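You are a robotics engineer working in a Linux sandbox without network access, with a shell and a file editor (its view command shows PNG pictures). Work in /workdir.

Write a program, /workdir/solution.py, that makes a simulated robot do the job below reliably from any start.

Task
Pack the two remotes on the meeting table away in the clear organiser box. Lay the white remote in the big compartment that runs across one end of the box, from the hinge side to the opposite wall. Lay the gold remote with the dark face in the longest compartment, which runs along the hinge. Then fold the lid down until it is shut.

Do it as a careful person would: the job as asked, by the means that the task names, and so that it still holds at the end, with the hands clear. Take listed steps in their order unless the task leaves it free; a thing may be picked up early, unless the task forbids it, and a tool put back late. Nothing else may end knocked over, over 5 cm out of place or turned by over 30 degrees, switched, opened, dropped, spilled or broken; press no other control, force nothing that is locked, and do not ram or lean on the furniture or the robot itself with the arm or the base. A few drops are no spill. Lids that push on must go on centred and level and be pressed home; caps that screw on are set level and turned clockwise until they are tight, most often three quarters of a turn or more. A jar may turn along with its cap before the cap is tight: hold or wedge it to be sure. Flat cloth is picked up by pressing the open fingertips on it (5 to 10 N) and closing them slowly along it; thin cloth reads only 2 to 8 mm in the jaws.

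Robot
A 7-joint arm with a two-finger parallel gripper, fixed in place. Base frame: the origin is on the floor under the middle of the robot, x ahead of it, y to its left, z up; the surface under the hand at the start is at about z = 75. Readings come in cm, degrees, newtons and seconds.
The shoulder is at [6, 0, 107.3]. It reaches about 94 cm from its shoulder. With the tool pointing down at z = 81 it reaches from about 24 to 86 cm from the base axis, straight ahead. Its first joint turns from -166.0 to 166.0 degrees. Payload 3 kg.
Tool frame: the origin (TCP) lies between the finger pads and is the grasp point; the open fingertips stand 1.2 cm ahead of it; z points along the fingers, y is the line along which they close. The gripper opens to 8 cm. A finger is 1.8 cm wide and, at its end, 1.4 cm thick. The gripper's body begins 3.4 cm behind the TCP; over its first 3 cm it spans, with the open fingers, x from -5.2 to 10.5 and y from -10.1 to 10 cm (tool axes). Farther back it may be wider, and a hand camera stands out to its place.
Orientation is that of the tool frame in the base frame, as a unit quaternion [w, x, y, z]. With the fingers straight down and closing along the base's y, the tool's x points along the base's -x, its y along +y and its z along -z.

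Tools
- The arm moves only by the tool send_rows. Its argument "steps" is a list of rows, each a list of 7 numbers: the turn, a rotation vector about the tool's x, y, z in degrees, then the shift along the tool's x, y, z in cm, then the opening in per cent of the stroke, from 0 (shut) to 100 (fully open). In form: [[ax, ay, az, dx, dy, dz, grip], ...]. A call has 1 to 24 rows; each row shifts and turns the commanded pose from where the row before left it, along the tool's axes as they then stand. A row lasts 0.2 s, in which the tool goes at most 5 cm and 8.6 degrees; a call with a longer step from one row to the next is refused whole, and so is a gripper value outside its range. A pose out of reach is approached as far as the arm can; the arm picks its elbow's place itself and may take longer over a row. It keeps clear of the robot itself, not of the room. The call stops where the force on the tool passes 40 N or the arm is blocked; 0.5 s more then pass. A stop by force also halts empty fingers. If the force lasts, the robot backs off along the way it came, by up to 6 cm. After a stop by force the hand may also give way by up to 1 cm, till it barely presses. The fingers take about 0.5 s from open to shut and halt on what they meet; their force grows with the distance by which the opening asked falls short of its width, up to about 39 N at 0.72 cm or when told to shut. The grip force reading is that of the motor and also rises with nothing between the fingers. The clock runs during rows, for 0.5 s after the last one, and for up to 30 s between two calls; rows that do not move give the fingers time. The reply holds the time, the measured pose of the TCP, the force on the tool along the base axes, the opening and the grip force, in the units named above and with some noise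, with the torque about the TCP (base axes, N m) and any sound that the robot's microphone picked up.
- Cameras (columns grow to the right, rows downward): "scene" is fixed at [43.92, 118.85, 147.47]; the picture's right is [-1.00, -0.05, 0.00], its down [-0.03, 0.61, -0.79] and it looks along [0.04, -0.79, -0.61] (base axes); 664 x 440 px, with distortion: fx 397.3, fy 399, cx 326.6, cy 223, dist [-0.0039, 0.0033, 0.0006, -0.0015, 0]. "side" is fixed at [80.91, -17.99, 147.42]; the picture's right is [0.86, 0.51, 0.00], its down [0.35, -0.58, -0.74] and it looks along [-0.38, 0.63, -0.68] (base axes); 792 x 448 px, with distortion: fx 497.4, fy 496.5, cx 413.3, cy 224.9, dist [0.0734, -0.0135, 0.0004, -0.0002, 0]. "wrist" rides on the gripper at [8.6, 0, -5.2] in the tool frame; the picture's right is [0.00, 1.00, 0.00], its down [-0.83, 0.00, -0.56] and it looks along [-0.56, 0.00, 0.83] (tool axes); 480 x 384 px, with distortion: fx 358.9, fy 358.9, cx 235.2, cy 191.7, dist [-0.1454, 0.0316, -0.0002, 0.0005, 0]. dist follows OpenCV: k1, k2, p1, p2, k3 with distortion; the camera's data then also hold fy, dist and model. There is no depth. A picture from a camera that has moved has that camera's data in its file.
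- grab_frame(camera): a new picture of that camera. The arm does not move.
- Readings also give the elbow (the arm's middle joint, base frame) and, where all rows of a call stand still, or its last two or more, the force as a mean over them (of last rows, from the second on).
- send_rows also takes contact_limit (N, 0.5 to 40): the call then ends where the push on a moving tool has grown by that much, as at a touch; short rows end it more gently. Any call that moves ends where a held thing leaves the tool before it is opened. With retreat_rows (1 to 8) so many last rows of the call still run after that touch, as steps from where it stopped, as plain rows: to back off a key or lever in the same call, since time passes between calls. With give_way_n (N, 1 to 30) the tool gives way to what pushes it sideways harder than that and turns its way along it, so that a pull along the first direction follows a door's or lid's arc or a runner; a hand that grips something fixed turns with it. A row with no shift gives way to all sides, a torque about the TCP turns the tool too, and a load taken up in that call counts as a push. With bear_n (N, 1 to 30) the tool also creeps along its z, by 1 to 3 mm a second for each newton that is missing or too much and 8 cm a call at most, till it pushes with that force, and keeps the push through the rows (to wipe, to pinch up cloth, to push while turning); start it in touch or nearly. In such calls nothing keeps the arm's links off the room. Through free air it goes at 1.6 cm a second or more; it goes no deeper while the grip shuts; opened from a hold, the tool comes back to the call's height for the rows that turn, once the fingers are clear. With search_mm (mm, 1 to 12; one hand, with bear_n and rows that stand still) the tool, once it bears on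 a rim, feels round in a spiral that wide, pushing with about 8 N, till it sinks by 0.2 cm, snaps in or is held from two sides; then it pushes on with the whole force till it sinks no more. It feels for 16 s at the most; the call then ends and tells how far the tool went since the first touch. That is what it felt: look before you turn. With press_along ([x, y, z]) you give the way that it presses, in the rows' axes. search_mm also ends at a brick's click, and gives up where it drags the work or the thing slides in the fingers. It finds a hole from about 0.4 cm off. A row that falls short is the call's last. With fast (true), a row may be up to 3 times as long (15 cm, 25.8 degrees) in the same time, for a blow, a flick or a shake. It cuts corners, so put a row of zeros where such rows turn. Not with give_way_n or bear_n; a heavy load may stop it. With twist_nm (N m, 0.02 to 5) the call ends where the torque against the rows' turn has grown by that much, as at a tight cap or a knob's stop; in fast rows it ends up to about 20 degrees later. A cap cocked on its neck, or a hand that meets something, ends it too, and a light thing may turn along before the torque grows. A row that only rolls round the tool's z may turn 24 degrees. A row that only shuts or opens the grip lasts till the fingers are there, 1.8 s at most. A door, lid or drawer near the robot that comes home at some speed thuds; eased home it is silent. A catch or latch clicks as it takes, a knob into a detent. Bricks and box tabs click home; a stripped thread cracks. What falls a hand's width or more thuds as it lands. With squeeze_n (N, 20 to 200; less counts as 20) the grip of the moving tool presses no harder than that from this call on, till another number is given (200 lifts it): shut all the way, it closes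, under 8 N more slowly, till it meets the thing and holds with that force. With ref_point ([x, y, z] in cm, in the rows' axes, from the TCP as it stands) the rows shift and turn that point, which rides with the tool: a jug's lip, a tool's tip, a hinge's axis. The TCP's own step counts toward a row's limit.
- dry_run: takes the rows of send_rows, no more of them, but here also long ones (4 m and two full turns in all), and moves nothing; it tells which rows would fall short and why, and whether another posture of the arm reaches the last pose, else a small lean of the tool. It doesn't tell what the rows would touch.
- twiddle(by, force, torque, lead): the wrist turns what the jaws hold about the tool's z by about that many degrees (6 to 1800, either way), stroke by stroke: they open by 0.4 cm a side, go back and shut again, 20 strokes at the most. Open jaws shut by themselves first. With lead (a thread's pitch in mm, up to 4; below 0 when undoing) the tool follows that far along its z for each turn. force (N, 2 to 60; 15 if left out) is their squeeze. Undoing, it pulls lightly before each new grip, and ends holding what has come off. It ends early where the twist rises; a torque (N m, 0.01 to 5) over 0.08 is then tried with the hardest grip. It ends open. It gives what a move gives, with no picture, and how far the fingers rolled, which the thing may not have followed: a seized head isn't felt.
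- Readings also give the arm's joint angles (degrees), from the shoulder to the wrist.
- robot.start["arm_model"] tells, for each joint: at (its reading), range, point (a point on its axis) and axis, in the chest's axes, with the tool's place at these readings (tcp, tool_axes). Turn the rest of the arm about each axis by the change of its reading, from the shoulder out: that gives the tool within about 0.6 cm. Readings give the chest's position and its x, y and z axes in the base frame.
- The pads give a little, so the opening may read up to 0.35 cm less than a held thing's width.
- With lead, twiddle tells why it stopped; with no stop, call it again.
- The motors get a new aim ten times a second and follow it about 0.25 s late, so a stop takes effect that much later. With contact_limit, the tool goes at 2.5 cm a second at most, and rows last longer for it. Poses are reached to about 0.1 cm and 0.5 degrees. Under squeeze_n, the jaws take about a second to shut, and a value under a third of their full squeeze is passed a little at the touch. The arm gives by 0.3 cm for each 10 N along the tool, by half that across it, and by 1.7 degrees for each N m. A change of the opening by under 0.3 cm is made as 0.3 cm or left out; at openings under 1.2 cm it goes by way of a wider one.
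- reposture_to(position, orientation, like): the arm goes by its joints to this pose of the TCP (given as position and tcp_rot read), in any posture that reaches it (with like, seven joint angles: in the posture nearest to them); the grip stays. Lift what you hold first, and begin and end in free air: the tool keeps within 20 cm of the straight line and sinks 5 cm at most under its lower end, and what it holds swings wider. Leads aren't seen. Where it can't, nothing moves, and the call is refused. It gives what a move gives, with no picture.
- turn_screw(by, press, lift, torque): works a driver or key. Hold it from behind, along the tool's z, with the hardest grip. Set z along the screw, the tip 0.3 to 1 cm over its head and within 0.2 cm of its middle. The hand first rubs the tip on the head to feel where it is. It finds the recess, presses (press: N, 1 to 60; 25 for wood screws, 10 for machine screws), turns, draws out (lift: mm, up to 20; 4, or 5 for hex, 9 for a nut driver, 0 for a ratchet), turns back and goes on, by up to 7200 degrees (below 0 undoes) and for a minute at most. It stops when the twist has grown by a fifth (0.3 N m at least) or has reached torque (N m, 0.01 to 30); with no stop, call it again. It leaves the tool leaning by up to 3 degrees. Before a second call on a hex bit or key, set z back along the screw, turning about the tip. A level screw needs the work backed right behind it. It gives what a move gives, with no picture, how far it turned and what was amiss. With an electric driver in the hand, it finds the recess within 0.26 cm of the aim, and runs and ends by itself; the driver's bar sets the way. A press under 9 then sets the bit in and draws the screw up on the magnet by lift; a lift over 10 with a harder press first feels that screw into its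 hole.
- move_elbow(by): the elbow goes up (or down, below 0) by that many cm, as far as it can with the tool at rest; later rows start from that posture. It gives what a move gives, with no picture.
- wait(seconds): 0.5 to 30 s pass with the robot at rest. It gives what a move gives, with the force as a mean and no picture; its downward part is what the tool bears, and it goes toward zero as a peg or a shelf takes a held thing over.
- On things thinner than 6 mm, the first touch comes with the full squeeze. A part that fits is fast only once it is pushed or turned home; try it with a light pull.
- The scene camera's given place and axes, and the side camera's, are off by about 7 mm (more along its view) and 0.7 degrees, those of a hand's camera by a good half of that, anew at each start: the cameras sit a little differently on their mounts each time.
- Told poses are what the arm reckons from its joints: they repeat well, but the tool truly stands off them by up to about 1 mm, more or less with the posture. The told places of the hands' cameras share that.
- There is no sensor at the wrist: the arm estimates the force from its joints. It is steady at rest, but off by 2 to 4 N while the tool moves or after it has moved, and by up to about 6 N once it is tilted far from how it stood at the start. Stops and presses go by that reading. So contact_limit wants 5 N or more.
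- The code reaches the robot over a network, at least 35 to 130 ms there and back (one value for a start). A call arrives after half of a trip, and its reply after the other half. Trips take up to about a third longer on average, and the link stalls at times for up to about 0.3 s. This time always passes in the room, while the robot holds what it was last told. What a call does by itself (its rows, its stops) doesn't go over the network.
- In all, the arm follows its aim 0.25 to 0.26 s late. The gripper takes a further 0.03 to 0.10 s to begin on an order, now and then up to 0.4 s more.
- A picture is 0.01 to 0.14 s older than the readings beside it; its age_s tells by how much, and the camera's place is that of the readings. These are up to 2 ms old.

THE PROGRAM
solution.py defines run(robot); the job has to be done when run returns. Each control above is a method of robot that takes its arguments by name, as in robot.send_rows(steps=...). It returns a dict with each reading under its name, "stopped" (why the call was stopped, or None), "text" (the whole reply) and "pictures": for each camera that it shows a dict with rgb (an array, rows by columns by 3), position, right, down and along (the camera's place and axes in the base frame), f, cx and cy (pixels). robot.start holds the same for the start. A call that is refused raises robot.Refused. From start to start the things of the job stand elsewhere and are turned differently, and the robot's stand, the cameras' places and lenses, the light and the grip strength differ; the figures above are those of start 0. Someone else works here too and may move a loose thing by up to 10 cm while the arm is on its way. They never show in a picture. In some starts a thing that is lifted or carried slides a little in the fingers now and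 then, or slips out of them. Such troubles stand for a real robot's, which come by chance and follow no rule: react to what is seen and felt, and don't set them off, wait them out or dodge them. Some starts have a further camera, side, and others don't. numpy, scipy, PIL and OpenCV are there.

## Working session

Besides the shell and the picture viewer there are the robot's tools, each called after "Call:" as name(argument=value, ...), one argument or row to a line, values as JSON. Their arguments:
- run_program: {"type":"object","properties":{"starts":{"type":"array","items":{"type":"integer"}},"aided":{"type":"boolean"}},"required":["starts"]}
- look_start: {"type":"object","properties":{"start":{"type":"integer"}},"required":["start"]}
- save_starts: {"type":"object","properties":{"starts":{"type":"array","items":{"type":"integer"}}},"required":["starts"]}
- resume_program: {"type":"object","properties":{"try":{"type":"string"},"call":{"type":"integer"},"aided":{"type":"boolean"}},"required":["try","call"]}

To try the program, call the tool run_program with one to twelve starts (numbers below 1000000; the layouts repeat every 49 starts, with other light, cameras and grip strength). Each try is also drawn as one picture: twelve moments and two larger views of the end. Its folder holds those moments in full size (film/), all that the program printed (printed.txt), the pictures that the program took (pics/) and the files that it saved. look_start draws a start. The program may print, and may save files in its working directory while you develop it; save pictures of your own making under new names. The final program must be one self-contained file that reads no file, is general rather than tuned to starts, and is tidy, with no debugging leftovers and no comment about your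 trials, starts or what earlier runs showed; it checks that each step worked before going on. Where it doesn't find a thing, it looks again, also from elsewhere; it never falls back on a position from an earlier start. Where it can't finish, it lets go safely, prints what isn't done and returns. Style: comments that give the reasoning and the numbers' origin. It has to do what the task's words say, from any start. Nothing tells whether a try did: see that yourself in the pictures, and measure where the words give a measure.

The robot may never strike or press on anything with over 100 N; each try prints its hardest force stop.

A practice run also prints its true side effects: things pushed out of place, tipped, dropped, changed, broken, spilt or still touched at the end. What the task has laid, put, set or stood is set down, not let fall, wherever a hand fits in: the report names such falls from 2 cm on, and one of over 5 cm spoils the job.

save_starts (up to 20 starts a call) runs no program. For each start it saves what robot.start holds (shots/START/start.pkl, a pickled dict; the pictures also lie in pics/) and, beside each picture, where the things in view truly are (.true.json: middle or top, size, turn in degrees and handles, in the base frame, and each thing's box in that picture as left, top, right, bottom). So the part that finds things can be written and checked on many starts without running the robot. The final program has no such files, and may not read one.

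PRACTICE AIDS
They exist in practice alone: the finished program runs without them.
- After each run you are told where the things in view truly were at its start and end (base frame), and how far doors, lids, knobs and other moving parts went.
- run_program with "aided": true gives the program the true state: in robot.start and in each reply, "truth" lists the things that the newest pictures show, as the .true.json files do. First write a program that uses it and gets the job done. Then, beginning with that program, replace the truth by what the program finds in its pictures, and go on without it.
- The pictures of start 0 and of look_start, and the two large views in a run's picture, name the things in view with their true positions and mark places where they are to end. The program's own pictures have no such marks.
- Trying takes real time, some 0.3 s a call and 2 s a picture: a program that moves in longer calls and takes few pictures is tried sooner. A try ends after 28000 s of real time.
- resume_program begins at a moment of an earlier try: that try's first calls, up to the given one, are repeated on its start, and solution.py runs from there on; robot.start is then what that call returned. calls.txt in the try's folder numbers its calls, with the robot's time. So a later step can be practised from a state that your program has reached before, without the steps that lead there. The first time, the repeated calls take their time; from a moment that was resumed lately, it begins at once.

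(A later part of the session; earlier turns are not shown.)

Call:
run_program(
  starts=[1,5,12,35],
  aided=true,
)

```text
start 1: the program ran to its end; ended at 146 s after 68 calls; force stops 0; side effects: gold remote was let fall 4 cm into its place; picture: runs/014_start1/film.png
truly, at the start (base frame, cm): white office remote middle [59.6, 62.1, 75.9], turned 132.0 degrees; organiser's left compartment top [58.7, 42.7, 75.2], turned -90.0 degrees; gold remote middle [39.6, 8.7, 75.9], turned -66.0 degrees; organiser's long back compartment top [63.2, 25.8, 75.2], turned -90.0 degrees; organiser lid middle [69.1, 31.0, 90.4], turned to 86.0 degrees (shut 0.0, open 191.0)
truly, at the end (base frame, cm): white office remote middle [58.7, 42.6, 76.1], turned -90.0 degrees; organiser's left compartment top [59.1, 42.7, 75.2], turned -91.0 degrees; gold remote middle [62.8, 26.9, 76.1], turned -3.0 degrees; organiser's long back compartment top [63.4, 25.8, 75.2], turned -91.0 degrees; organiser lid middle [58.9, 31.0, 81.3], turned to -0.0 degrees (shut 0.0, open 191.0); organiser latch middle [48.3, 31.1, 80.0], turned to 26.0 degrees (shut 0.0, open 80.0); organiser box middle [58.7, 31.0, 77.7], turned -91.0 degrees; timer key middle [61.6, 24.8, 77.1], slid to -0.0 (shut 0.0, open 0.1); eco key middle [61.6, 25.7, 77.1], slid to -0.0 (shut 0.0, open 0.1); swing key middle [61.6, 26.7, 77.1], slid to -0.0 (shut 0.0, open 0.1); minus key middle [61.8, 23.6, 77.1], slid to -0.0 (shut 0.0, open 0.1); mode key middle [61.7, 27.8, 77.1], slid to -0.0 (shut 0.0, open 0.1); clean key middle [62.7, 24.7, 77.1], slid to -0.0 (shut 0.0, open 0.1); quiet key middle [62.7, 25.7, 77.1], slid to -0.0 (shut 0.0, open 0.1); fan key middle [62.8, 27.8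, 77.1], slid to -0.0 (shut 0.0, open 0.1); plus key middle [63.6, 23.6, 77.1], slid to -0.0 (shut 0.0, open 0.1)
truly, parts that move: organiser lid turns from 0 (shut) to 191 (open) degrees: 86 at the start, -0 to 86 on the way, -0 at the end; organiser latch turns from 0 (shut) to 80 (open) degrees: 26 at the start, 26 to 26 on the way, 26 at the end; mode key slides from 0 (shut) to 1 (open) mm: -0 at the start, -0 to -0 on the way, -0 at the end; fan key slides from 0 (shut) to 1 (open) mm: -0 at the start, -0 to -0 on the way, -0 at the end; swing key slides from 0 (shut) to 1 (open) mm: -0 at the start, -0 to -0 on the way, -0 at the end; eco key slides from 0 (shut) to 1 (open) mm: -0 at the start, -0 to -0 on the way, -0 at the end; sleep key slides from 0 (shut) to 1 (open) mm: -0 at the start, -0 to -0 on the way, -0 at the end; power key slides from 0 (shut) to 1 (open) mm: -0 at the start, -0 to -0 on the way, -0 at the end
55, 1, 18, -8]  
     lid 86.0 [68.8, 31.0, 80.3] | [58.3, 42.6, 76.1] -90.0 0 | [39.4, 8.8, 82.4] -64.0 0
#52 t110.5 move<go<lay<pack n12 p[61.24, 31.41, 89.65] F[-0.5, -1.4, -2.3] w4.64 q[12, 27, 18, 131, 1, -15, -58]  
     lid 86.0 [68.8, 31.0, 80.3] | [58.3, 42.6, 76.1] -90.0 0 | [61.7, 26.3, 86.6] -14.0 39
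#53 pic wrist shot<look<in_hand<lay<pack
in hand 0.7042483 0.54452324 [ 0.1   0.   -0.06] [-0.13  0.    0.22] [0.   0.78 0.  ]
#54 t114.2 move<feel<lay<pack n14 p[61.74, 31.35, 83.11] F[1.7, -1.3, -1.1] w4.64 q[15, 37, 14, 127, 1, -22, -59]  
     lid 86.0 [68.8, 31.0, 80.3] | [58.3, 42.6, 76.1] -90.0 0 | [62.2, 26.2, 80.1] -13.0 39
#55 t116.0 open<lay<pack n3 p[61.74, 31.35, 83.12] F[1.8, -1.4, -0.4] w5.25 q[15, 37, 14, 127, 1, -22, -59]  
     lid 86.0 [68.8, 31.0, 80.3] | [58.3, 42.6, 76.1] -90.0 0 | [62.6, 26.9, 76.1] -2.0 0
#56 t118.3 move<lay<pack n7 p[61.32, 31.47, 89.66] F[-0.6, 0.4, -2.9] w5.25 q[14, 26, 16, 131, 1, -15, -57]  
#57 t119.3 open<lay<pack n1 p[61.31, 31.47, 89.64] F[-0.6, 0.3, -2.7] w8.0 q[14, 26, 16, 131, 0, -15, -57]  
#58 t123.0 move<go<pack n11 p[47.19, 24.77, 106.89] F[0.7, 0.9, 0.6] w8.0 q[24, -11, 6, 132, 2, 60, -1]  
#59 pic wrist shot<look<pack
== refit_box box [58.45 31.08] -0.73 fix [ 0.11  0.12  0.32 -0.27 -0.18  0.6 ] 0.0s True
home True
#60 t125.6 open<shut_lid n1 p[47.18, 24.77, 106.9] F[0.7, 0.8, 0.6] w4.41 q[24, -11, 6, 132, 2, 60, -1]  
#61 dry every row is in reach
#62 t128.5 move<shut_lid n10 p[67.23, 40.01, 106.13] F[-1.9, -0.3, -0.7] w4.41 q[27, 30, 10, 81, -12, 62, -49]  
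#63 t129.9 move<shut_lid n4 p[68.32, 39.82, 100.21] F[-0.2, -0.5, -0.6] w4.41 q[26, 34, 9, 83, -13, 56, -48]  
#64 t135.7 move<shut_lid n22 p[54.15, 40.2, 92.2] F[-0.3, -1.7, -0.6] w4.41 q[43, 19, -2, 122, -50, 24, -5]  
     lid 33.8 [68.8, 31.0, 80.3] | [58.3, 42.6, 76.1] -90.0 0 | [62.6, 26.9, 76.1] -2.0 0
#65 t138.7 move<shut_lid n12 p[50.83, 40.16, 83.44] F[-0.6, -2.8, -2.1] w4.41 q[57, 28, -15, 122, -88, 21, 39]  
     lid 5.2 [69.0, 30.9, 80.3] | [58.6, 42.5, 76.1] -90.0 0 | [62.8, 26.9, 76.1] -2.0 0
#66 t141.4 move<shut_lid n10 p[49.29, 40.22, 83.11] F[0.3, -1.5, -1.1] w4.41 q[59, 28, -15, 123, -90, 23, 42]  {'heard': 'thud'}
     lid -0.0 [69.0, 30.9, 80.3] | [58.7, 42.6, 76.1] -90.0 0 | [62.8, 26.9, 76.1] -3.0 0
#67 t142.9 move<shut_lid n4 p[45.85, 40.19, 89.72] F[0.3, -2.1, -1.9] w4.41 q[60, 15, -13, 131, -83, 28, 34]  
#68 t146.2 move<go n13 p[47.04, 24.98, 107.11] F[0.3, -0.4, -1.9] w4.41 q[50, -12, -18, 132, -4, 60, 4]

start 5: the program ran to its end; ended at 125 s after 66 calls; force stops 0; side effects: gold remote was let fall 3 cm into its place; picture: runs/014_start5/film.png
truly, at the start (base frame, cm): white office remote middle [44.0, 60.0, 75.9], turned -14.0 degrees; organiser's left compartment top [63.7, 42.7, 75.2], turned -90.0 degrees; gold remote middle [46.1, 36.2, 75.9], turned -31.0 degrees; organiser's long back compartment top [68.2, 25.8, 75.2], turned -90.0 degrees; organiser lid middle [74.1, 31.0, 90.4], turned to 86.0 degrees (shut 0.0, open 191.0); organiser latch middle [72.0, 31.0, 101.0], turned to 26.0 degrees (shut 0.0, open 80.0); minus key middle [43.6, 33.8, 76.9], slid to -0.0 (shut 0.0, open 0.1); plus key middle [45.1, 32.9, 76.9], slid to -0.0 (shut 0.0, open 0.1); timer key middle [44.0, 34.9, 76.9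], slid to -0.0 (shut 0.0, open 0.1); mode key middle [45.5, 37.5, 76.9], slid to -0.0 (shut 0.0, open 0.1); fan key middle [46.5, 36.9, 76.9], slid to -0.0 (shut 0.0, open 0.1); power key middle [47.5, 36.3, 76.9], slid to -0.0 (shut 0.0, open 0.1)
truly, at the end (base frame, cm): white office remote middle [63.8, 42.5, 76.1], turned -92.0 degrees; organiser's left compartment top [64.3, 42.6, 75.2], turned -91.0 degrees; gold remote middle [68.0, 25.9, 76.1], turned 7.0 degrees; organiser's long back compartment top [68.6, 25.6, 75.2], turned -91.0 degrees; organiser lid middle [64.2, 30.9, 81.3], turned to -0.0 degrees (shut 0.0, open 191.0); organiser latch middle [53.5, 31.0, 80.0], turned to 26.0 degrees (shut 0.0, open 80.0); organiser box middle [63.9, 30.9, 77.7], turned -91.0 degrees; mode key middle [66.8, 26.6, 77.1], slid to -0.0 (shut 0.0, open 0.1); swing key middle [66.9, 25.5, 77.1], slid to -0.0 (shut 0.0, open 0.1); eco key middle [67.0, 24.5, 77.1], slid to -0.0 (shut 0.0, open 0.1); timer key middle [67.1, 23.6, 77.1], slid to -0.0 (shut 0.0, open 0.1); minus key middle [67.5, 22.5, 77.1], slid to -0.0 (shut 0.0, open 0.1); fan key middle [67.9, 26.8, 77.1], slid to -0.0 (shut 0.0, open 0.1); clean key middle [68.3, 23.7, 77.1], slid to -0.0 (shut 0.0, open 0.1); power key middle [69.1, 26.9, 77.1], slid to -0.0 (shut 0.0, open 0.1); plus key middle [69.3, 22.7, 77.1], slid to -0.0 (shut 0.0, open 0.1)
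truly, parts that move: organiser lid turns from 0 (shut) to 191 (open) degrees: 86 at the start, -0 to 86 on the way, -0 at the end; organiser latch turns from 0 (shut) to 80 (open) degrees: 26 at the start, 26 to 26 on the way, 26 at the end; minus key slides from 0 (shut) to 1 (open) mm: -0 at the start, -0 to -0 on the way, -0 at the end; plus key slides from 0 (shut) to 1 (open) mm: -0 at the start, -0 to -0 on the way, -0 at the end; timer key slides from 0 (shut) to 1 (open) mm: -0 at the start, -0 to -0 on the way, -0 at the end; mode key slides from 0 (shut) to 1 (open) mm: -0 at the start, -0 to -0 on the way, -0 at the end; fan key slides from 0 (shut) to 1 (open) mm: -0 at the start, -0 to -0 on the way, -0 at the end; power key slides from 0 (shut) to 1 (open) mm: -0 at the start, -0 to -0 on the way, -0 at the end
139, 0, 24, -18]  
     lid 86.0 [73.8, 31.0, 80.3] | [63.2, 42.7, 76.1] -91.0 0 | [46.0, 36.1, 82.4] -31.0 0
#50 t91.2 move<go<lay<pack n10 p[66.72, 22.6, 89.62] F[-0.2, 0.2, -0.4] w4.64 q[46, 28, -24, 116, -52, 28, -30]  
     lid 86.0 [73.8, 31.0, 80.3] | [63.2, 42.7, 76.1] -91.0 0 | [66.8, 27.0, 86.9] 17.0 38
#51 pic wrist shot<look<in_hand<lay<pack
in hand 0.16229544745551217 0.2130011950296069 [ 0.14  0.   -0.07] [0.49 0.   0.42] [-0.   -8.55 -0.  ]
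#52 t94.8 move<feel<lay<pack n14 p[67.04, 22.53, 82.86] F[-0.2, 1.4, 0.6] w4.64 q[47, 37, -26, 113, -56, 22, -22]  
     lid 86.0 [73.8, 31.0, 80.3] | [63.2, 42.7, 76.1] -91.0 0 | [67.1, 27.0, 80.1] 18.0 39
#53 t96.0 open<lay<pack n3 p[67.03, 22.51, 82.85] F[-0.2, 1.5, 1.2] w5.25 q[47, 37, -26, 113, -56, 22, -22]  
     lid 86.0 [73.8, 31.0, 80.3] | [63.2, 42.7, 76.1] -91.0 0 | [67.6, 26.1, 76.1] 7.0 0
#54 t97.9 move<lay<pack n7 p[66.57, 22.53, 89.59] F[-0.5, 0.0, -0.2] w5.25 q[46, 28, -24, 116, -53, 28, -29]  
#55 t98.9 open<lay<pack n1 p[66.56, 22.53, 89.62] F[0.7, 0.5, -0.9] w8.0 q[46, 28, -24, 116, -53, 28, -29]  
#56 t102.3 move<go<pack n14 p[52.06, 25.27, 107.09] F[-0.7, 0.7, 0.1] w8.0 q[44, -4, -15, 123, -1, 61, 1]  
#57 pic wrist shot<look<pack
== refit_box box [63.49 31.04] 0.56 fix [ 0.1   0.1  -0.06 -0.31  0.18 -0.46] 0.0s True
home True
#58 t104.6 open<shut_lid n1 p[52.09, 25.25, 107.06] F[-0.6, 0.8, 0.3] w4.42 q[44, -4, -15, 123, -1, 61, 1]  
#59 dry every row is in reach
#60 t107.4 move<shut_lid n11 p[72.02, 40.2, 106.2] F[-0.3, 1.2, 1.2] w4.42 q[39, 39, -10, 65, 1, 67, -59]  
#61 t109.0 move<shut_lid n5 p[73.18, 40.02, 100.25] F[-0.2, 0.6, 1.2] w4.42 q[38, 43, -9, 68, 1, 61, -59]  
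#62 t114.0 move<shut_lid n22 p[58.94, 40.06, 92.21] F[-0.5, 0.9, 1.1] w4.42 q[63, 26, -27, 117, -26, 18, -26]  
     lid 33.1 [73.8, 31.0, 80.3] | [63.3, 42.7, 76.1] -91.0 0 | [67.6, 26.1, 76.1] 7.0 0
#63 t117.0 move<shut_lid n12 p[55.7, 39.92, 83.44] F[0.1, 1.7, 1.0] w4.42 q[86, 45, -50, 122, -37, -2, 1]  
     lid 4.0 [74.2, 30.8, 80.3] | [63.8, 42.5, 76.1] -91.0 0 | [68.0, 25.9, 76.1] 7.0 0
#64 t119.7 move<shut_lid n11 p[54.06, 39.92, 83.02] F[0.1, 1.9, 0.8] w4.42 q[92, 48, -54, 125, -36, -5, 5]  {'heard': 'thud'}
     lid -0.0 [74.2, 30.8, 80.3] | [63.8, 42.5, 76.1] -92.0 0 | [68.0, 25.9, 76.1] 7.0 0
#65 t121.1 move<shut_lid n4 p[50.71, 39.85, 89.8] F[0.7, 1.6, 1.4] w4.42 q[103, 36, -62, 132, -39, 2, 2]  
#66 t124.5 move<go n14 p[51.78, 25.25, 106.93] F[-0.4, 1.3, -0.1] w4.42 q[91, -9, -60, 124, -9, 61, 6]

start 12: the program ran to its end; ended at 143 s after 69 calls; force stops 0; side effects: gold remote was let fall 4 cm into its place; picture: runs/014_start12/film.png
truly, at the start (base frame, cm): white office remote middle [20.3, 81.0, 75.9], turned -43.0 degrees; organiser's left compartment top [39.6, 50.5, 75.2], turned -45.0 degrees; gold remote middle [22.8, 40.7, 75.9], turned -155.0 degrees; organiser's long back compartment top [54.7, 41.7, 75.2], turned -45.0 degrees; organiser lid middle [55.2, 49.6, 90.4], turned to 86.0 degrees (shut 0.0, open 191.0); organiser latch middle [53.7, 48.1, 101.0], turned to 26.0 degrees (shut 0.0, open 80.0); minus key middle [22.2, 44.1, 76.9], slid to -0.0 (shut 0.0, open 0.1); timer key middle [22.9, 43.2, 76.9], slid to -0.0 (shut 0.0, open 0.1); eco key middle [23.3, 42.3, 76.9], slid to -0.0 (shut 0.0, open 0.1); swing key middle [23.7, 41.5, 76.9], slid to -0.0 (shut 0.0, open 0.1); clean key middle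 [21.9, 42.7, 76.9], slid to -0.0 (shut 0.0, open 0.1); quiet key middle [22.3, 41.8, 76.9], slid to -0.0 (shut 0.0, open 0.1); mode key middle [24.2, 40.4, 76.9], slid to -0.0 (shut 0.0, open 0.1); sleep key middle [22.7, 41.0, 76.9], slid to -0.0 (shut 0.0, open 0.1); fan key middle [23.2, 39.9, 76.9], slid to -0.0 (shut 0.0, open 0.1); light key middle [21.2, 41.4, 76.9], slid to -0.0 (shut 0.0, open 0.1)
truly, at the end (base frame, cm): white office remote middle [39.7, 50.2, 76.1], turned -46.0 degrees; organiser's left compartment top [39.9, 50.8, 75.2], turned -46.0 degrees; gold remote middle [53.3, 42.2, 76.1], turned 52.0 degrees; organiser's long back compartment top [54.9, 41.8, 75.2], turned -46.0 degrees; organiser lid middle [48.1, 42.4, 81.3], turned to -0.0 degrees (shut 0.0, open 191.0); organiser latch middle [40.4, 34.9, 80.0], turned to 26.0 degrees (shut 0.0, open 80.0); lock key middle [37.7, 46.5, 77.1], slid to -0.0 (shut 0.0, open 0.1); clean key middle [36.8, 47.5, 77.1], slid to -0.0 (shut 0.0, open 0.1); light key middle [38.5, 47.3, 77.1], slid to -0.0 (shut 0.0, open 0.1); quiet key middle [37.6, 48.2, 77.1], slid to -0.0 (shut 0.0, open 0.1); timer key middle [35.9, 48.4, 77.1], slid to -0.0 (shut 0.0, open 0.1); turbo key middle [39.3, 48.0, 77.1], slid to -0.0 (shut 0.0, open 0.1); eco key middle [36.7, 49.1, 77.1], slid to -0.0 (shut 0.0, open 0.1); sleep key middle [38.4, 49.0, 77.1], slid to -0.0 (shut 0.0, open 0.1); organiser box middle [47.9, 42.2, 77.7], turned -46.0 degrees; fan key middle [40.0, 49.2, 77.1], slid to -0.0 (shut 0.0, open 0.1)
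truly, parts that move: organiser lid turns from 0 (shut) to 191 (open) degrees: 86 at the start, -0 to 86 on the way, -0 at the end; organiser latch turns from 0 (shut) to 80 (open) degrees: 26 at the start, 26 to 26 on the way, 26 at the end; minus key slides from 0 (shut) to 1 (open) mm: -0 at the start, -0 to -0 on the way, -0 at the end; timer key slides from 0 (shut) to 1 (open) mm: -0 at the start, -0 to -0 on the way, -0 at the end; eco key slides from 0 (shut) to 1 (open) mm: -0 at the start, -0 to -0 on the way, -0 at the end; swing key slides from 0 (shut) to 1 (open) mm: -0 at the start, -0 to -0 on the way, -0 at the end; clean key slides from 0 (shut) to 1 (open) mm: -0 at the start, -0 to -0 on the way, -0 at the end; quiet key slides from 0 (shut) to 1 (open) mm: -0 at the start, -0 to -0 on the way, -0 at the end
, 80.3] | [39.4, 50.0, 76.1] -46.0 0 | [45.7, 40.9, 85.2] 83.0 33
#53 t106.5 move<go<lay<pack n4 p[55.63, 38.3, 89.3] F[-0.7, 0.7, 0.0] w4.64 q[82, 32, -47, 130, -27, -6, 108]  
     lid 86.0 [55.0, 49.3, 80.3] | [39.4, 50.0, 76.1] -46.0 0 | [52.1, 41.7, 86.3] 63.0 38
#54 pic wrist shot<look<in_hand<lay<pack
in hand 0.76368314 0.7818544 [-0.17 -0.   -0.09] [0.2  0.   0.23] [ 0.   -1.38 -0.  ]
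#55 t109.8 move<feel<lay<pack n13 p[55.93, 38.67, 83.02] F[-0.6, 0.3, 2.5] w4.64 q[80, 43, -44, 126, -23, -13, 110]  
     lid 86.0 [55.0, 49.3, 80.3] | [39.4, 50.0, 76.1] -46.0 0 | [52.4, 42.0, 80.0] 64.0 38
#56 t111.2 open<lay<pack n3 p[55.93, 38.66, 83.03] F[-0.4, 0.4, 3.4] w5.24 q[80, 43, -44, 126, -23, -13, 110]  
     lid 86.0 [55.0, 49.3, 80.3] | [39.4, 50.0, 76.1] -46.0 0 | [53.1, 42.1, 76.1] 53.0 0
#57 t113.2 move<lay<pack n7 p[55.58, 38.32, 89.44] F[1.3, 0.2, -1.4] w5.24 q[84, 33, -47, 131, -13, -7, 96]  
#58 t114.2 open<lay<pack n1 p[55.58, 38.32, 89.44] F[0.9, 0.4, -1.4] w7.99 q[84, 33, -47, 131, -13, -7, 96]  
#59 t117.7 move<go<pack n15 p[38.38, 32.86, 107.02] F[1.0, 2.2, -2.1] w7.99 q[88, -19, -40, 134, -14, 61, 11]  
#60 pic wrist shot<look<pack
== refit_box box [47.76 42.01] 44.64 fix [ 0.67  0.26 -0.56  0.21 -0.22  0.05] 0.0s True
home True
#61 t120.2 open<shut_lid n1 p[38.43, 32.86, 107.02] F[1.5, 1.9, -1.4] w4.4 q[88, -19, -40, 134, -14, 61, 11]  
#62 dry every row is in reach
#63 t124.1 move<shut_lid n16 p[47.56, 54.48, 106.25] F[1.3, 1.1, -1.1] w4.4 q[85, 23, -37, 96, 15, 56, -91]  
#64 t125.6 move<shut_lid n5 p[48.42, 55.25, 100.23] F[1.6, 2.2, 0.1] w4.4 q[84, 29, -36, 97, 20, 50, -94]  
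#65 t130.6 move<shut_lid n22 p[38.42, 45.21, 92.22] F[1.1, -0.5, 1.8] w4.4 q[93, 13, -36, 144, 12, -3, -87]  
     lid 33.6 [55.0, 49.3, 80.3] | [39.4, 50.0, 76.1] -46.0 0 | [53.1, 42.1, 76.1] 53.0 0
#66 t135.2 move<shut_lid n12 p[35.87, 43.12, 83.47] F[2.1, 0.5, 1.2] w4.4 q[134, 55, -64, 135, 136, 24, -172]  
     lid 4.8 [55.2, 49.4, 80.3] | [39.6, 50.2, 76.1] -46.0 0 | [53.3, 42.2, 76.1] 52.0 0
#67 t138.0 move<shut_lid n11 p[34.8, 41.82, 83.0] F[0.1, 0.5, 0.1] w4.4 q[134, 51, -63, 137, 146, 22, -184]  {'heard': 'thud'}
     lid -0.0 [55.3, 49.5, 80.3] | [39.7, 50.2, 76.1] -46.0 0 | [53.3, 42.2, 76.1] 52.0 0
#68 t139.7 move<shut_lid n4 p[32.46, 39.49, 89.68] F[0.3, 1.9, 0.5] w4.4 q[141, 30, -72, 141, 148, 10, -200]  
#69 t142.9 move<go n18 p[35.6, 35.92, 98.77] F[-1.3, 2.8, -3.5] w4.4 q[18, 8, 38, 121, 165, -32, -197]  
Not done: the arm fell short of its way

start 35: the program ran to its end; ended at 144 s after 76 calls; force stops 0; side effects: remote d was dropped, not set down; gold remote was let fall 6 cm into its place; picture: runs/014_start35/film.png
truly, at the start (base frame, cm): white office remote middle [52.6, 78.2, 75.9], turned 149.0 degrees; organiser's left compartment top [58.7, 47.7, 75.2], turned -90.0 degrees; gold remote middle [37.4, 23.5, 75.9], turned -180.0 degrees; organiser's long back compartment top [63.2, 30.8, 75.2], turned -90.0 degrees; organiser lid middle [69.1, 36.0, 90.4], turned to 86.0 degrees (shut 0.0, open 191.0); organiser latch middle [67.0, 36.0, 101.0], turned to 26.0 degrees (shut 0.0, open 80.0); mode key middle [38.6, 22.7, 76.9], slid to -0.0 (shut 0.0, open 0.1); swing key middle [38.5, 23.9, 76.9], slid to -0.0 (shut 0.0, open 0.1); fan key middle [37.4, 22.7, 76.9], slid to -0.0 (shut 0.0, open 0.1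); sleep key middle [37.4, 23.8, 76.9], slid to -0.0 (shut 0.0, open 0.1); eco key middle [38.5, 24.8, 76.9], slid to -0.0 (shut 0.0, open 0.1); power key middle [36.3, 22.7, 76.9], slid to -0.0 (shut 0.0, open 0.1); quiet key middle [37.4, 24.8, 76.9], slid to -0.0 (shut 0.0, open 0.1); turbo key middle [36.2, 23.8, 76.9], slid to -0.0 (shut 0.0, open 0.1); timer key middle [38.5, 25.8, 76.9], slid to -0.0 (shut 0.0, open 0.1); light key middle [36.2, 24.8, 76.9], slid to -0.0 (shut 0.0, open 0.1)
truly, at the end (base frame, cm): white office remote middle [58.6, 47.7, 76.1], turned 90.0 degrees; organiser's left compartment top [58.7, 47.7, 75.2], turned -90.0 degrees; gold remote middle [42.5, 27.0, 75.9], turned 180.0 degrees; organiser's long back compartment top [63.2, 30.8, 75.2], turned -90.0 degrees; organiser lid middle [69.1, 36.0, 90.4], turned to 86.0 degrees (shut 0.0, open 191.0); power key middle [41.4, 26.2, 76.9], slid to -0.0 (shut 0.0, open 0.1); turbo key middle [41.4, 27.3, 76.9], slid to -0.0 (shut 0.0, open 0.1); fan key middle [42.5, 26.2, 76.9], slid to -0.0 (shut 0.0, open 0.1); light key middle [41.4, 28.3, 76.9], slid to -0.0 (shut 0.0, open 0.1); sleep key middle [42.6, 27.3, 76.9], slid to -0.0 (shut 0.0, open 0.1); mode key middle [43.7, 26.2, 76.9], slid to -0.0 (shut 0.0, open 0.1); lock key middle [41.4, 29.2, 76.9], slid to -0.0 (shut 0.0, open 0.1); quiet key middle [42.6, 28.3, 76.9], slid to -0.0 (shut 0.0, open 0.1); swing key middle [43.7, 27.3, 76.9], slid to -0.0 (shut 0.0, open 0.1); clean key middle [42.6, 29.2, 76.9], slid to -0.0 (shut 0.0, open 0.1); eco key middle [43.7, 28.3, 76.9], slid to -0.0 (shut 0.0, open 0.1)
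truly, parts that move: organiser lid turns from 0 (shut) to 191 (open) degrees: 86 at the start, 86 to 86 on the way, 86 at the end; organiser latch turns from 0 (shut) to 80 (open) degrees: 26 at the start, 26 to 26 on the way, 26 at the end; mode key slides from 0 (shut) to 1 (open) mm: -0 at the start, -0 to -0 on the way, -0 at the end; swing key slides from 0 (shut) to 1 (open) mm: -0 at the start, -0 to -0 on the way, -0 at the end; fan key slides from 0 (shut) to 1 (open) mm: -0 at the start, -0 to -0 on the way, -0 at the end; sleep key slides from 0 (shut) to 1 (open) mm: -0 at the start, -0 to -0 on the way, -0 at the end; eco key slides from 0 (shut) to 1 (open) mm: -0 at the start, -0 to -0 on the way, -0 at the end; power key slides from 0 (shut) to 1 (open) mm: -0 at the start, -0 to -0 on the way, -0 at the end
 16, 110, -42, 33, -100]  
#53 t108.8 move<go<pack n22 p[48.08, 31.4, 104.47] F[1.6, 0.2, -1.5] w8.0 q[24, -3, 13, 127, -1, 55, -15]  
#54 t110.0 move<go<pack n3 p[47.66, 29.25, 107.12] F[1.2, 0.9, -2.8] w8.0 q[23, -7, 12, 126, 1, 61, -1]  
#55 pic wrist shot<look<pack
== refit_box box [58.42 36.13] 0.17 fix [ 0.01 -0.   -0.35 -0.18  0.04  0.05] 0.0s True
home True
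#56 pic scene shot<fixed_shots<sightings<find<pack
#57 pic side shot<fixed_shots<sightings<find<pack
#58 t119.1 move<go<find<pack n5 p[31.04, 18.97, 106.88] F[1.4, 0.1, -1.6] w8.0 q[29, -44, 8, 158, 6, 66, -6]  
#59 pic wrist shot<look<find<pack
#60 dry every row is in reach
#61 dry every row is in reach
#62 t123.1 open<take<pack n1 p[31.09, 19.01, 106.93] F[1.2, 0.3, -1.6] w6.7 q[29, -44, 8, 158, 6, 66, -6]  
#63 t125.6 move<go<take<pack n9 p[37.53, 29.28, 85.59] F[2.5, 0.9, -1.9] w6.7 q[36, 5, 6, 151, -2, 24, -46]  
#64 pic wrist shot<look<take<pack
close look 0.8931822 0.13419853142144464 0.4852271588465697
#65 t127.0 move<take<pack n3 p[37.38, 29.36, 79.63] F[2.9, -0.1, -2.9] w6.7 q[37, 16, 5, 150, -6, 14, -43]  
#66 t129.0 move<feel<take<pack n7 p[37.22, 29.32, 76.64] F[2.0, 1.6, 0.2] w6.7 q[39, 22, 3, 148, -8, 10, -42]  
#67 t130.5 open<take<pack n1 p[37.25, 29.34, 76.64] F[1.6, 0.2, -0.2] w4.66 q[39, 22, 3, 148, -8, 10, -42]  
     lid 86.0 [68.8, 36.0, 80.3] | [58.6, 47.7, 76.1] 90.0 0 | [37.3, 23.5, 75.9] -179.0 0
#68 pic wrist shot<look<in_hand<lay<pack
#69 t132.3 move<lay<pack n5 p[37.23, 29.34, 83.12] F[2.2, -0.2, -1.8] w4.66 q[36, 9, 7, 151, -4, 20, -45]  
     lid 86.0 [68.8, 36.0, 80.3] | [58.6, 47.7, 76.1] 90.0 0 | [37.3, 23.5, 82.4] -179.0 0
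#70 t133.6 move<go<lay<pack n9 p[47.61, 33.36, 85.86] F[1.2, 0.8, -0.8] w0.0 q[34, 16, 4, 141, -7, 7, -44] stopped in row 4: the held thing left the tool; the commanded pose is now the measured one 
     lid 86.0 [68.8, 36.0, 80.3] | [58.6, 47.7, 76.1] 90.0 0 | [42.5, 27.0, 75.9] 180.0 0
stopped in row 4: the held thing left the tool; the commanded pose is now the measured one
#71 t134.8 open<pack n1 p[47.65, 33.33, 85.88] F[2.5, 0.8, -0.4] w6.98 q[34, 16, 4, 141, -7, 7, -44]  
#72 t136.0 move<pack n3 p[47.58, 33.36, 93.87] F[2.0, 1.3, -2.2] w6.98 q[31, 4, 8, 141, -2, 18, -48]  
#73 pic scene shot<fixed_shots<sightings<find<pack
#74 pic side shot<fixed_shots<sightings<find<pack
#75 t144.3 move<go<find<pack n9 p[36.18, 22.61, 106.93] F[2.1, -0.8, -2.0] w6.98 q[26, -31, 10, 149, 6, 62, -5]  
#76 pic wrist shot<look<find<pack
Not done: no plan
```

```bash
cd /workdir && ls && ls dev dev/src && wc -l dev/src/*.py && cat dev/build.sh && cat dev/tail.py && cat dev/src/00_head.py dev/src/10_shots.py
```

```text
dev
pics
runs
shots
solution.py
start0
dev:
base.py
build.sh
data.py
e1.py
e2.py
e3.py
e4.py
e5.py
e6.py
e7.py
e8.py
e9.py
fix.pkl
g1.npy
lay.py
m1.png
m2.png
m3.png
mont.py
opt1.py
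opt2.py
ov1.py
pk.py
say.txt
src
t1.py
t10.py
t11.py
t2.py
t3.py
t4.py
t5.py
t6.py
t7.py
t8.py
t9.py
tab.py
tail.py
util.py
vis.py
w0.npy

dev/src:
00_head.py
10_shots.py
20_box.py
30_remotes.py
40_room.py
50_plan.py
60_arm.py
70_job.py
   93 dev/src/00_head.py
   96 dev/src/10_shots.py
  100 dev/src/20_box.py
   95 dev/src/30_remotes.py
  155 dev/src/40_room.py
  125 dev/src/50_plan.py
   64 dev/src/60_arm.py
  243 dev/src/70_job.py
  971 total
#!/bin/bash
cd /workdir/dev; python3 - "$@" <<'P'
import glob,sys
s='\n\n'.join(open(f).read().rstrip('\n')+'\n' for f in sorted(glob.glob('src/*.py')))
if sys.argv[1:]!=['final']: s+=open('tail.py').read()+''.join(open(f).read() for f in sys.argv[1:])
compile(s,'s','exec'); open('../solution.py','w').write(s); print(s.count('\n'),'lines')
P


# ---- development wrapper
import pickle, time, traceback
_run = run
np.set_printoptions(precision=2, suppress=True, linewidth=200)
class Spy:
    def __init__(s, robot):
        s.r = robot; s.start = robot.start; s.Refused = robot.Refused; s.n = 0; s.last = robot.start; s.T = {}; s.note(robot.start); s.prev = ''
    def note(s, o):
        tr = o.get('truth')
        if tr:
            for t in (tr['things'] if isinstance(tr, dict) and 'things' in tr else tr): s.T[t['name']] = t
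    def __getattr__(s, name):
        def call(**kw):
            o = getattr(s.r, name)(**kw); s.n += 1; s.note(o)
            who = '<'.join(f.name for f in traceback.extract_stack()[-2:1:-1] if f.name not in ('send', 'run', '<module>', '_run'))[:60]
            if name == 'grab_frame':
                d = dict(o['pictures'][kw['camera']]); d['reading'] = {k: v for k, v in s.last.items() if k not in ('pictures', 'truth')}; d['truth'] = dict(s.T); d['who'] = who
                pickle.dump(d, open(f"p{s.n:03d}_{kw['camera']}.pkl", 'wb'))
                print(f"#{s.n} pic {kw['camera']} {who}")
            elif name == 'dry_run':
                print(f"#{s.n} dry {o['text'][:160]}")
            else:
                s.last = o
                print(f"#{s.n} t{o.get('t')} {who} n{len(kw.get('steps', []))} p{o['position']} F{o['ft_force']} w{o['grip_width']} q{np.round(o['joint angles']).astype(int).tolist()} {o['stopped'] or ''}", {k: o[k] for k in o if 'sound' in k or 'hear' in k} or '')
                if s.T:
                    L = s.T.get('organiser lid', {}); line = f"     lid {L.get('now')} {L.get('pivot')}" + ''.join(f" | {s.T[k]['centre']} {s.T[k].get('yaw')} {s.T[k].get('tilt')}" for k in ('white office remote', 'gold remote') if k in s.T)
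                    if line != s.prev: print(line)
                    s.prev = line
            return o
        return call
def _wrap(name):
    f = getattr(Job, name)
    def g(self, *a, **k):
        t = time.time(); r = f(self, *a, **k)
        print(f'== {name} box {self.room.box.p[:2]} {self.room.box.yaw:.2f} fix {self.fix} {time.time() - t:.1f}s', r if name == 'refit_box' else '')
        return r
    setattr(Job, name, g)
for _n in ('survey', 'refit_box'): _wrap(_n)
def run(robot):
    _run(Spy(robot))
"""Pack two remotes into the clear organiser box and fold its lid shut.

Lengths are in cm and angles in degrees.  The box frame has its origin on the
floor under the middle of the box, u from the front wall to the hinge, v along
the hinge towards the big compartment, and z as in the base frame.
"""
import itertools
import re
from collections import namedtuple

import cv2
import numpy as np
from scipy.optimize import differential_evolution, least_squares
from scipy.spatial.transform import Rotation

UP = np.array([0.0, 0.0, 1.0])
TABLE = 75.0
SHOULDER = np.array([6.0, 0.0, 107.3])


class GiveUp(Exception):
    """The job cannot be carried on safely."""


class Mishap(Exception):
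    """A step went wrong in a way that a new look and a new plan may mend."""


def unit(v):
    return np.asarray(v, float) / np.linalg.norm(v, axis=-1, keepdims=True)


def turn(vector):
    """Rotation matrix of a rotation vector."""
    return Rotation.from_rotvec(vector, degrees=True).as_matrix()


def tilted(yaw, pitch, roll):
    angles = np.stack(np.broadcast_arrays(yaw, pitch, roll), -1)
    return Rotation.from_euler("ZYX", angles, degrees=True).as_matrix()


def turn_between(a, b):
    """Rotation vector that takes the axes a to the axes b, in a's axes."""
    return Rotation.from_matrix(a.T @ b).as_rotvec(degrees=True)


def wrap(angle, span=360):
    return (angle + span / 2) % span - span / 2


def bearing(v):
    return np.degrees(np.arctan2(v[1], v[0]))


class Pose(namedtuple("Pose", "p R")):
    """A frame, or a stack of frames: the origin p and the axes as the columns of R."""

    def __call__(self, points):
        origin = self.p[:, None] if self.p.ndim > 1 else self.p
        return origin + np.asarray(points, float) @ np.swapaxes(self.R, -1, -2)

    def __matmul__(self, other):
        return Pose(self.p + (self.R @ other.p[..., None])[..., 0], self.R @ other.R)

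    def local(self, points):
        return (np.asarray(points, float) - self.p) @ self.R

    def inverse(self):
        return Pose(-self.p @ self.R, self.R.T)

    def moved(self, shift):
        return Pose(self.p + shift, self.R)

    def apart(self, other):
        """Distance and angle to another frame."""
        return np.linalg.norm(self.p - other.p), np.linalg.norm(turn_between(self.R, other.R))

    @property
    def yaw(self):
        return bearing(self.R[:, 0])


def stack(poses):
    return Pose(*map(np.array, zip(*poses)))


def level(x, y, z, yaw):
    return Pose(np.array([x, y, z], float), turn(yaw * UP))


def grid(*axes):
    return np.array(list(itertools.product(*axes)), float)
# ---------------------------------------------------------------- pictures

class Shot:
    """A picture with the camera that took it."""

    def __init__(self, picture):
        self.picture = picture
        self.told = Pose(np.array(picture["position"], float),
                         np.c_[picture["right"], picture["down"], picture["along"]])
        self.eye = self.told
        # Logarithms of the colours, so that contrasts do not depend on the light.
        self.tone = np.log(np.asarray(picture["rgb"], np.float32) + 8)
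        self.light = self.tone.mean(axis=2)
        self.blueness = self.tone[..., 2] - self.tone[..., 0]

    def correct(self, fix):
        """Shift (fix[:3]) and turn (fix[3:]) the camera on its mount."""
        self.eye = self.told @ Pose(np.asarray(fix[:3], float), turn(fix[3:]))
        return self

    def pixels(self, points):
        """Where points show in the picture; far outside it for those out of view."""
        pic, q = self.picture, self.eye.local(points)
        x, y = np.moveaxis(q[..., :2] / np.maximum(q[..., 2:], 1e-3), -1, 0)
        k1, k2, p1, p2, k3 = pic.get("dist", np.zeros(5))
        r2 = x * x + y * y
        gain = 1 + r2 * (k1 + r2 * (k2 + r2 * k3))
        col = pic["f"] * (x * gain + 2 * p1 * x * y + p2 * (r2 + 2 * x * x))
        row = pic.get("fy", pic["f"]) * (y * gain + 2 * p2 * x * y + p1 * (r2 + 2 * y * y))
        at = np.stack([col + pic["cx"], row + pic["cy"]], -1)
        return np.where((r2 < 1.6)[..., None], at, -1e3)  # beyond, the lens model folds back

    def sample(self, image, points):
        """Values of image at a 2-D array of points, NaN out of view."""
        return pick(image, self.pixels(points))


def pick(image, pixels):
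    return cv2.remap(image, pixels.astype(np.float32), None, cv2.INTER_LINEAR,
                     borderValue=(np.nan,) * 4)


def sheet(xs, ys, z=0.0):
    """A level array of points."""
    return np.stack(np.meshgrid(xs, ys, [z], indexing="ij"), -1)[:, :, 0]


def smooth(image, sigma):
    """Gaussian blur that passes over NaN."""
    known = np.isfinite(image).astype(np.float32)
    total = cv2.GaussianBlur(np.nan_to_num(image), (0, 0), sigma)
    return total / np.maximum(cv2.GaussianBlur(known, (0, 0), sigma), 1e-3)


def outside(points, half, corner):
    """Signed distance of points from a rounded rectangle about the origin."""
    x, y = (np.abs(points[..., i]) - half[i] + corner for i in (0, 1))
    return beyond(x, y) - corner


def beyond(x, y):
    """Signed distance from the corner x < 0, y < 0."""
    return np.sqrt(np.maximum(x, 0) ** 2 + np.maximum(y, 0) ** 2) + np.minimum(np.maximum(x, y), 0)


def scan(area, maps, stencil, size, yaws):
    """Best score, and the yaw that gives it, of a stencil at each point of area.

    stencil(points) gives a weight array for each map; size is its radius.
    """
    step = area[1, 0, 0] - area[0, 0, 0]
    span = np.arange(-int(size / step), int(size / step) + 1) * step
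    maps = [np.nan_to_num(m).astype(np.float32) for m in maps]
    best, best_yaw = np.full(area.shape[:2], -np.inf), np.zeros(area.shape[:2])
    for yaw in yaws:
        weights = stencil(level(0, 0, 0, yaw).local(sheet(span, span)))
        score = sum(cv2.filter2D(m, -1, w.astype(np.float32), borderType=cv2.BORDER_CONSTANT)
                    for m, w in zip(maps, weights))
        best_yaw[score > best] = yaw
        best = np.maximum(best, score)
    return best, best_yaw


def peaks(area, score, yaw, count, apart):
    """The best places of a scan, as (score, pose)."""
    found, score = [], score.copy()
    for _ in range(count):
        at = np.unravel_index(score.argmax(), score.shape)
        if np.isfinite(score[at]):
            found.append((float(score[at]), level(*area[at], yaw[at])))
        score[np.linalg.norm(area - area[at], axis=-1) < apart] = -np.inf
    return found


def share(mask):
    return mask / mask.sum()
```

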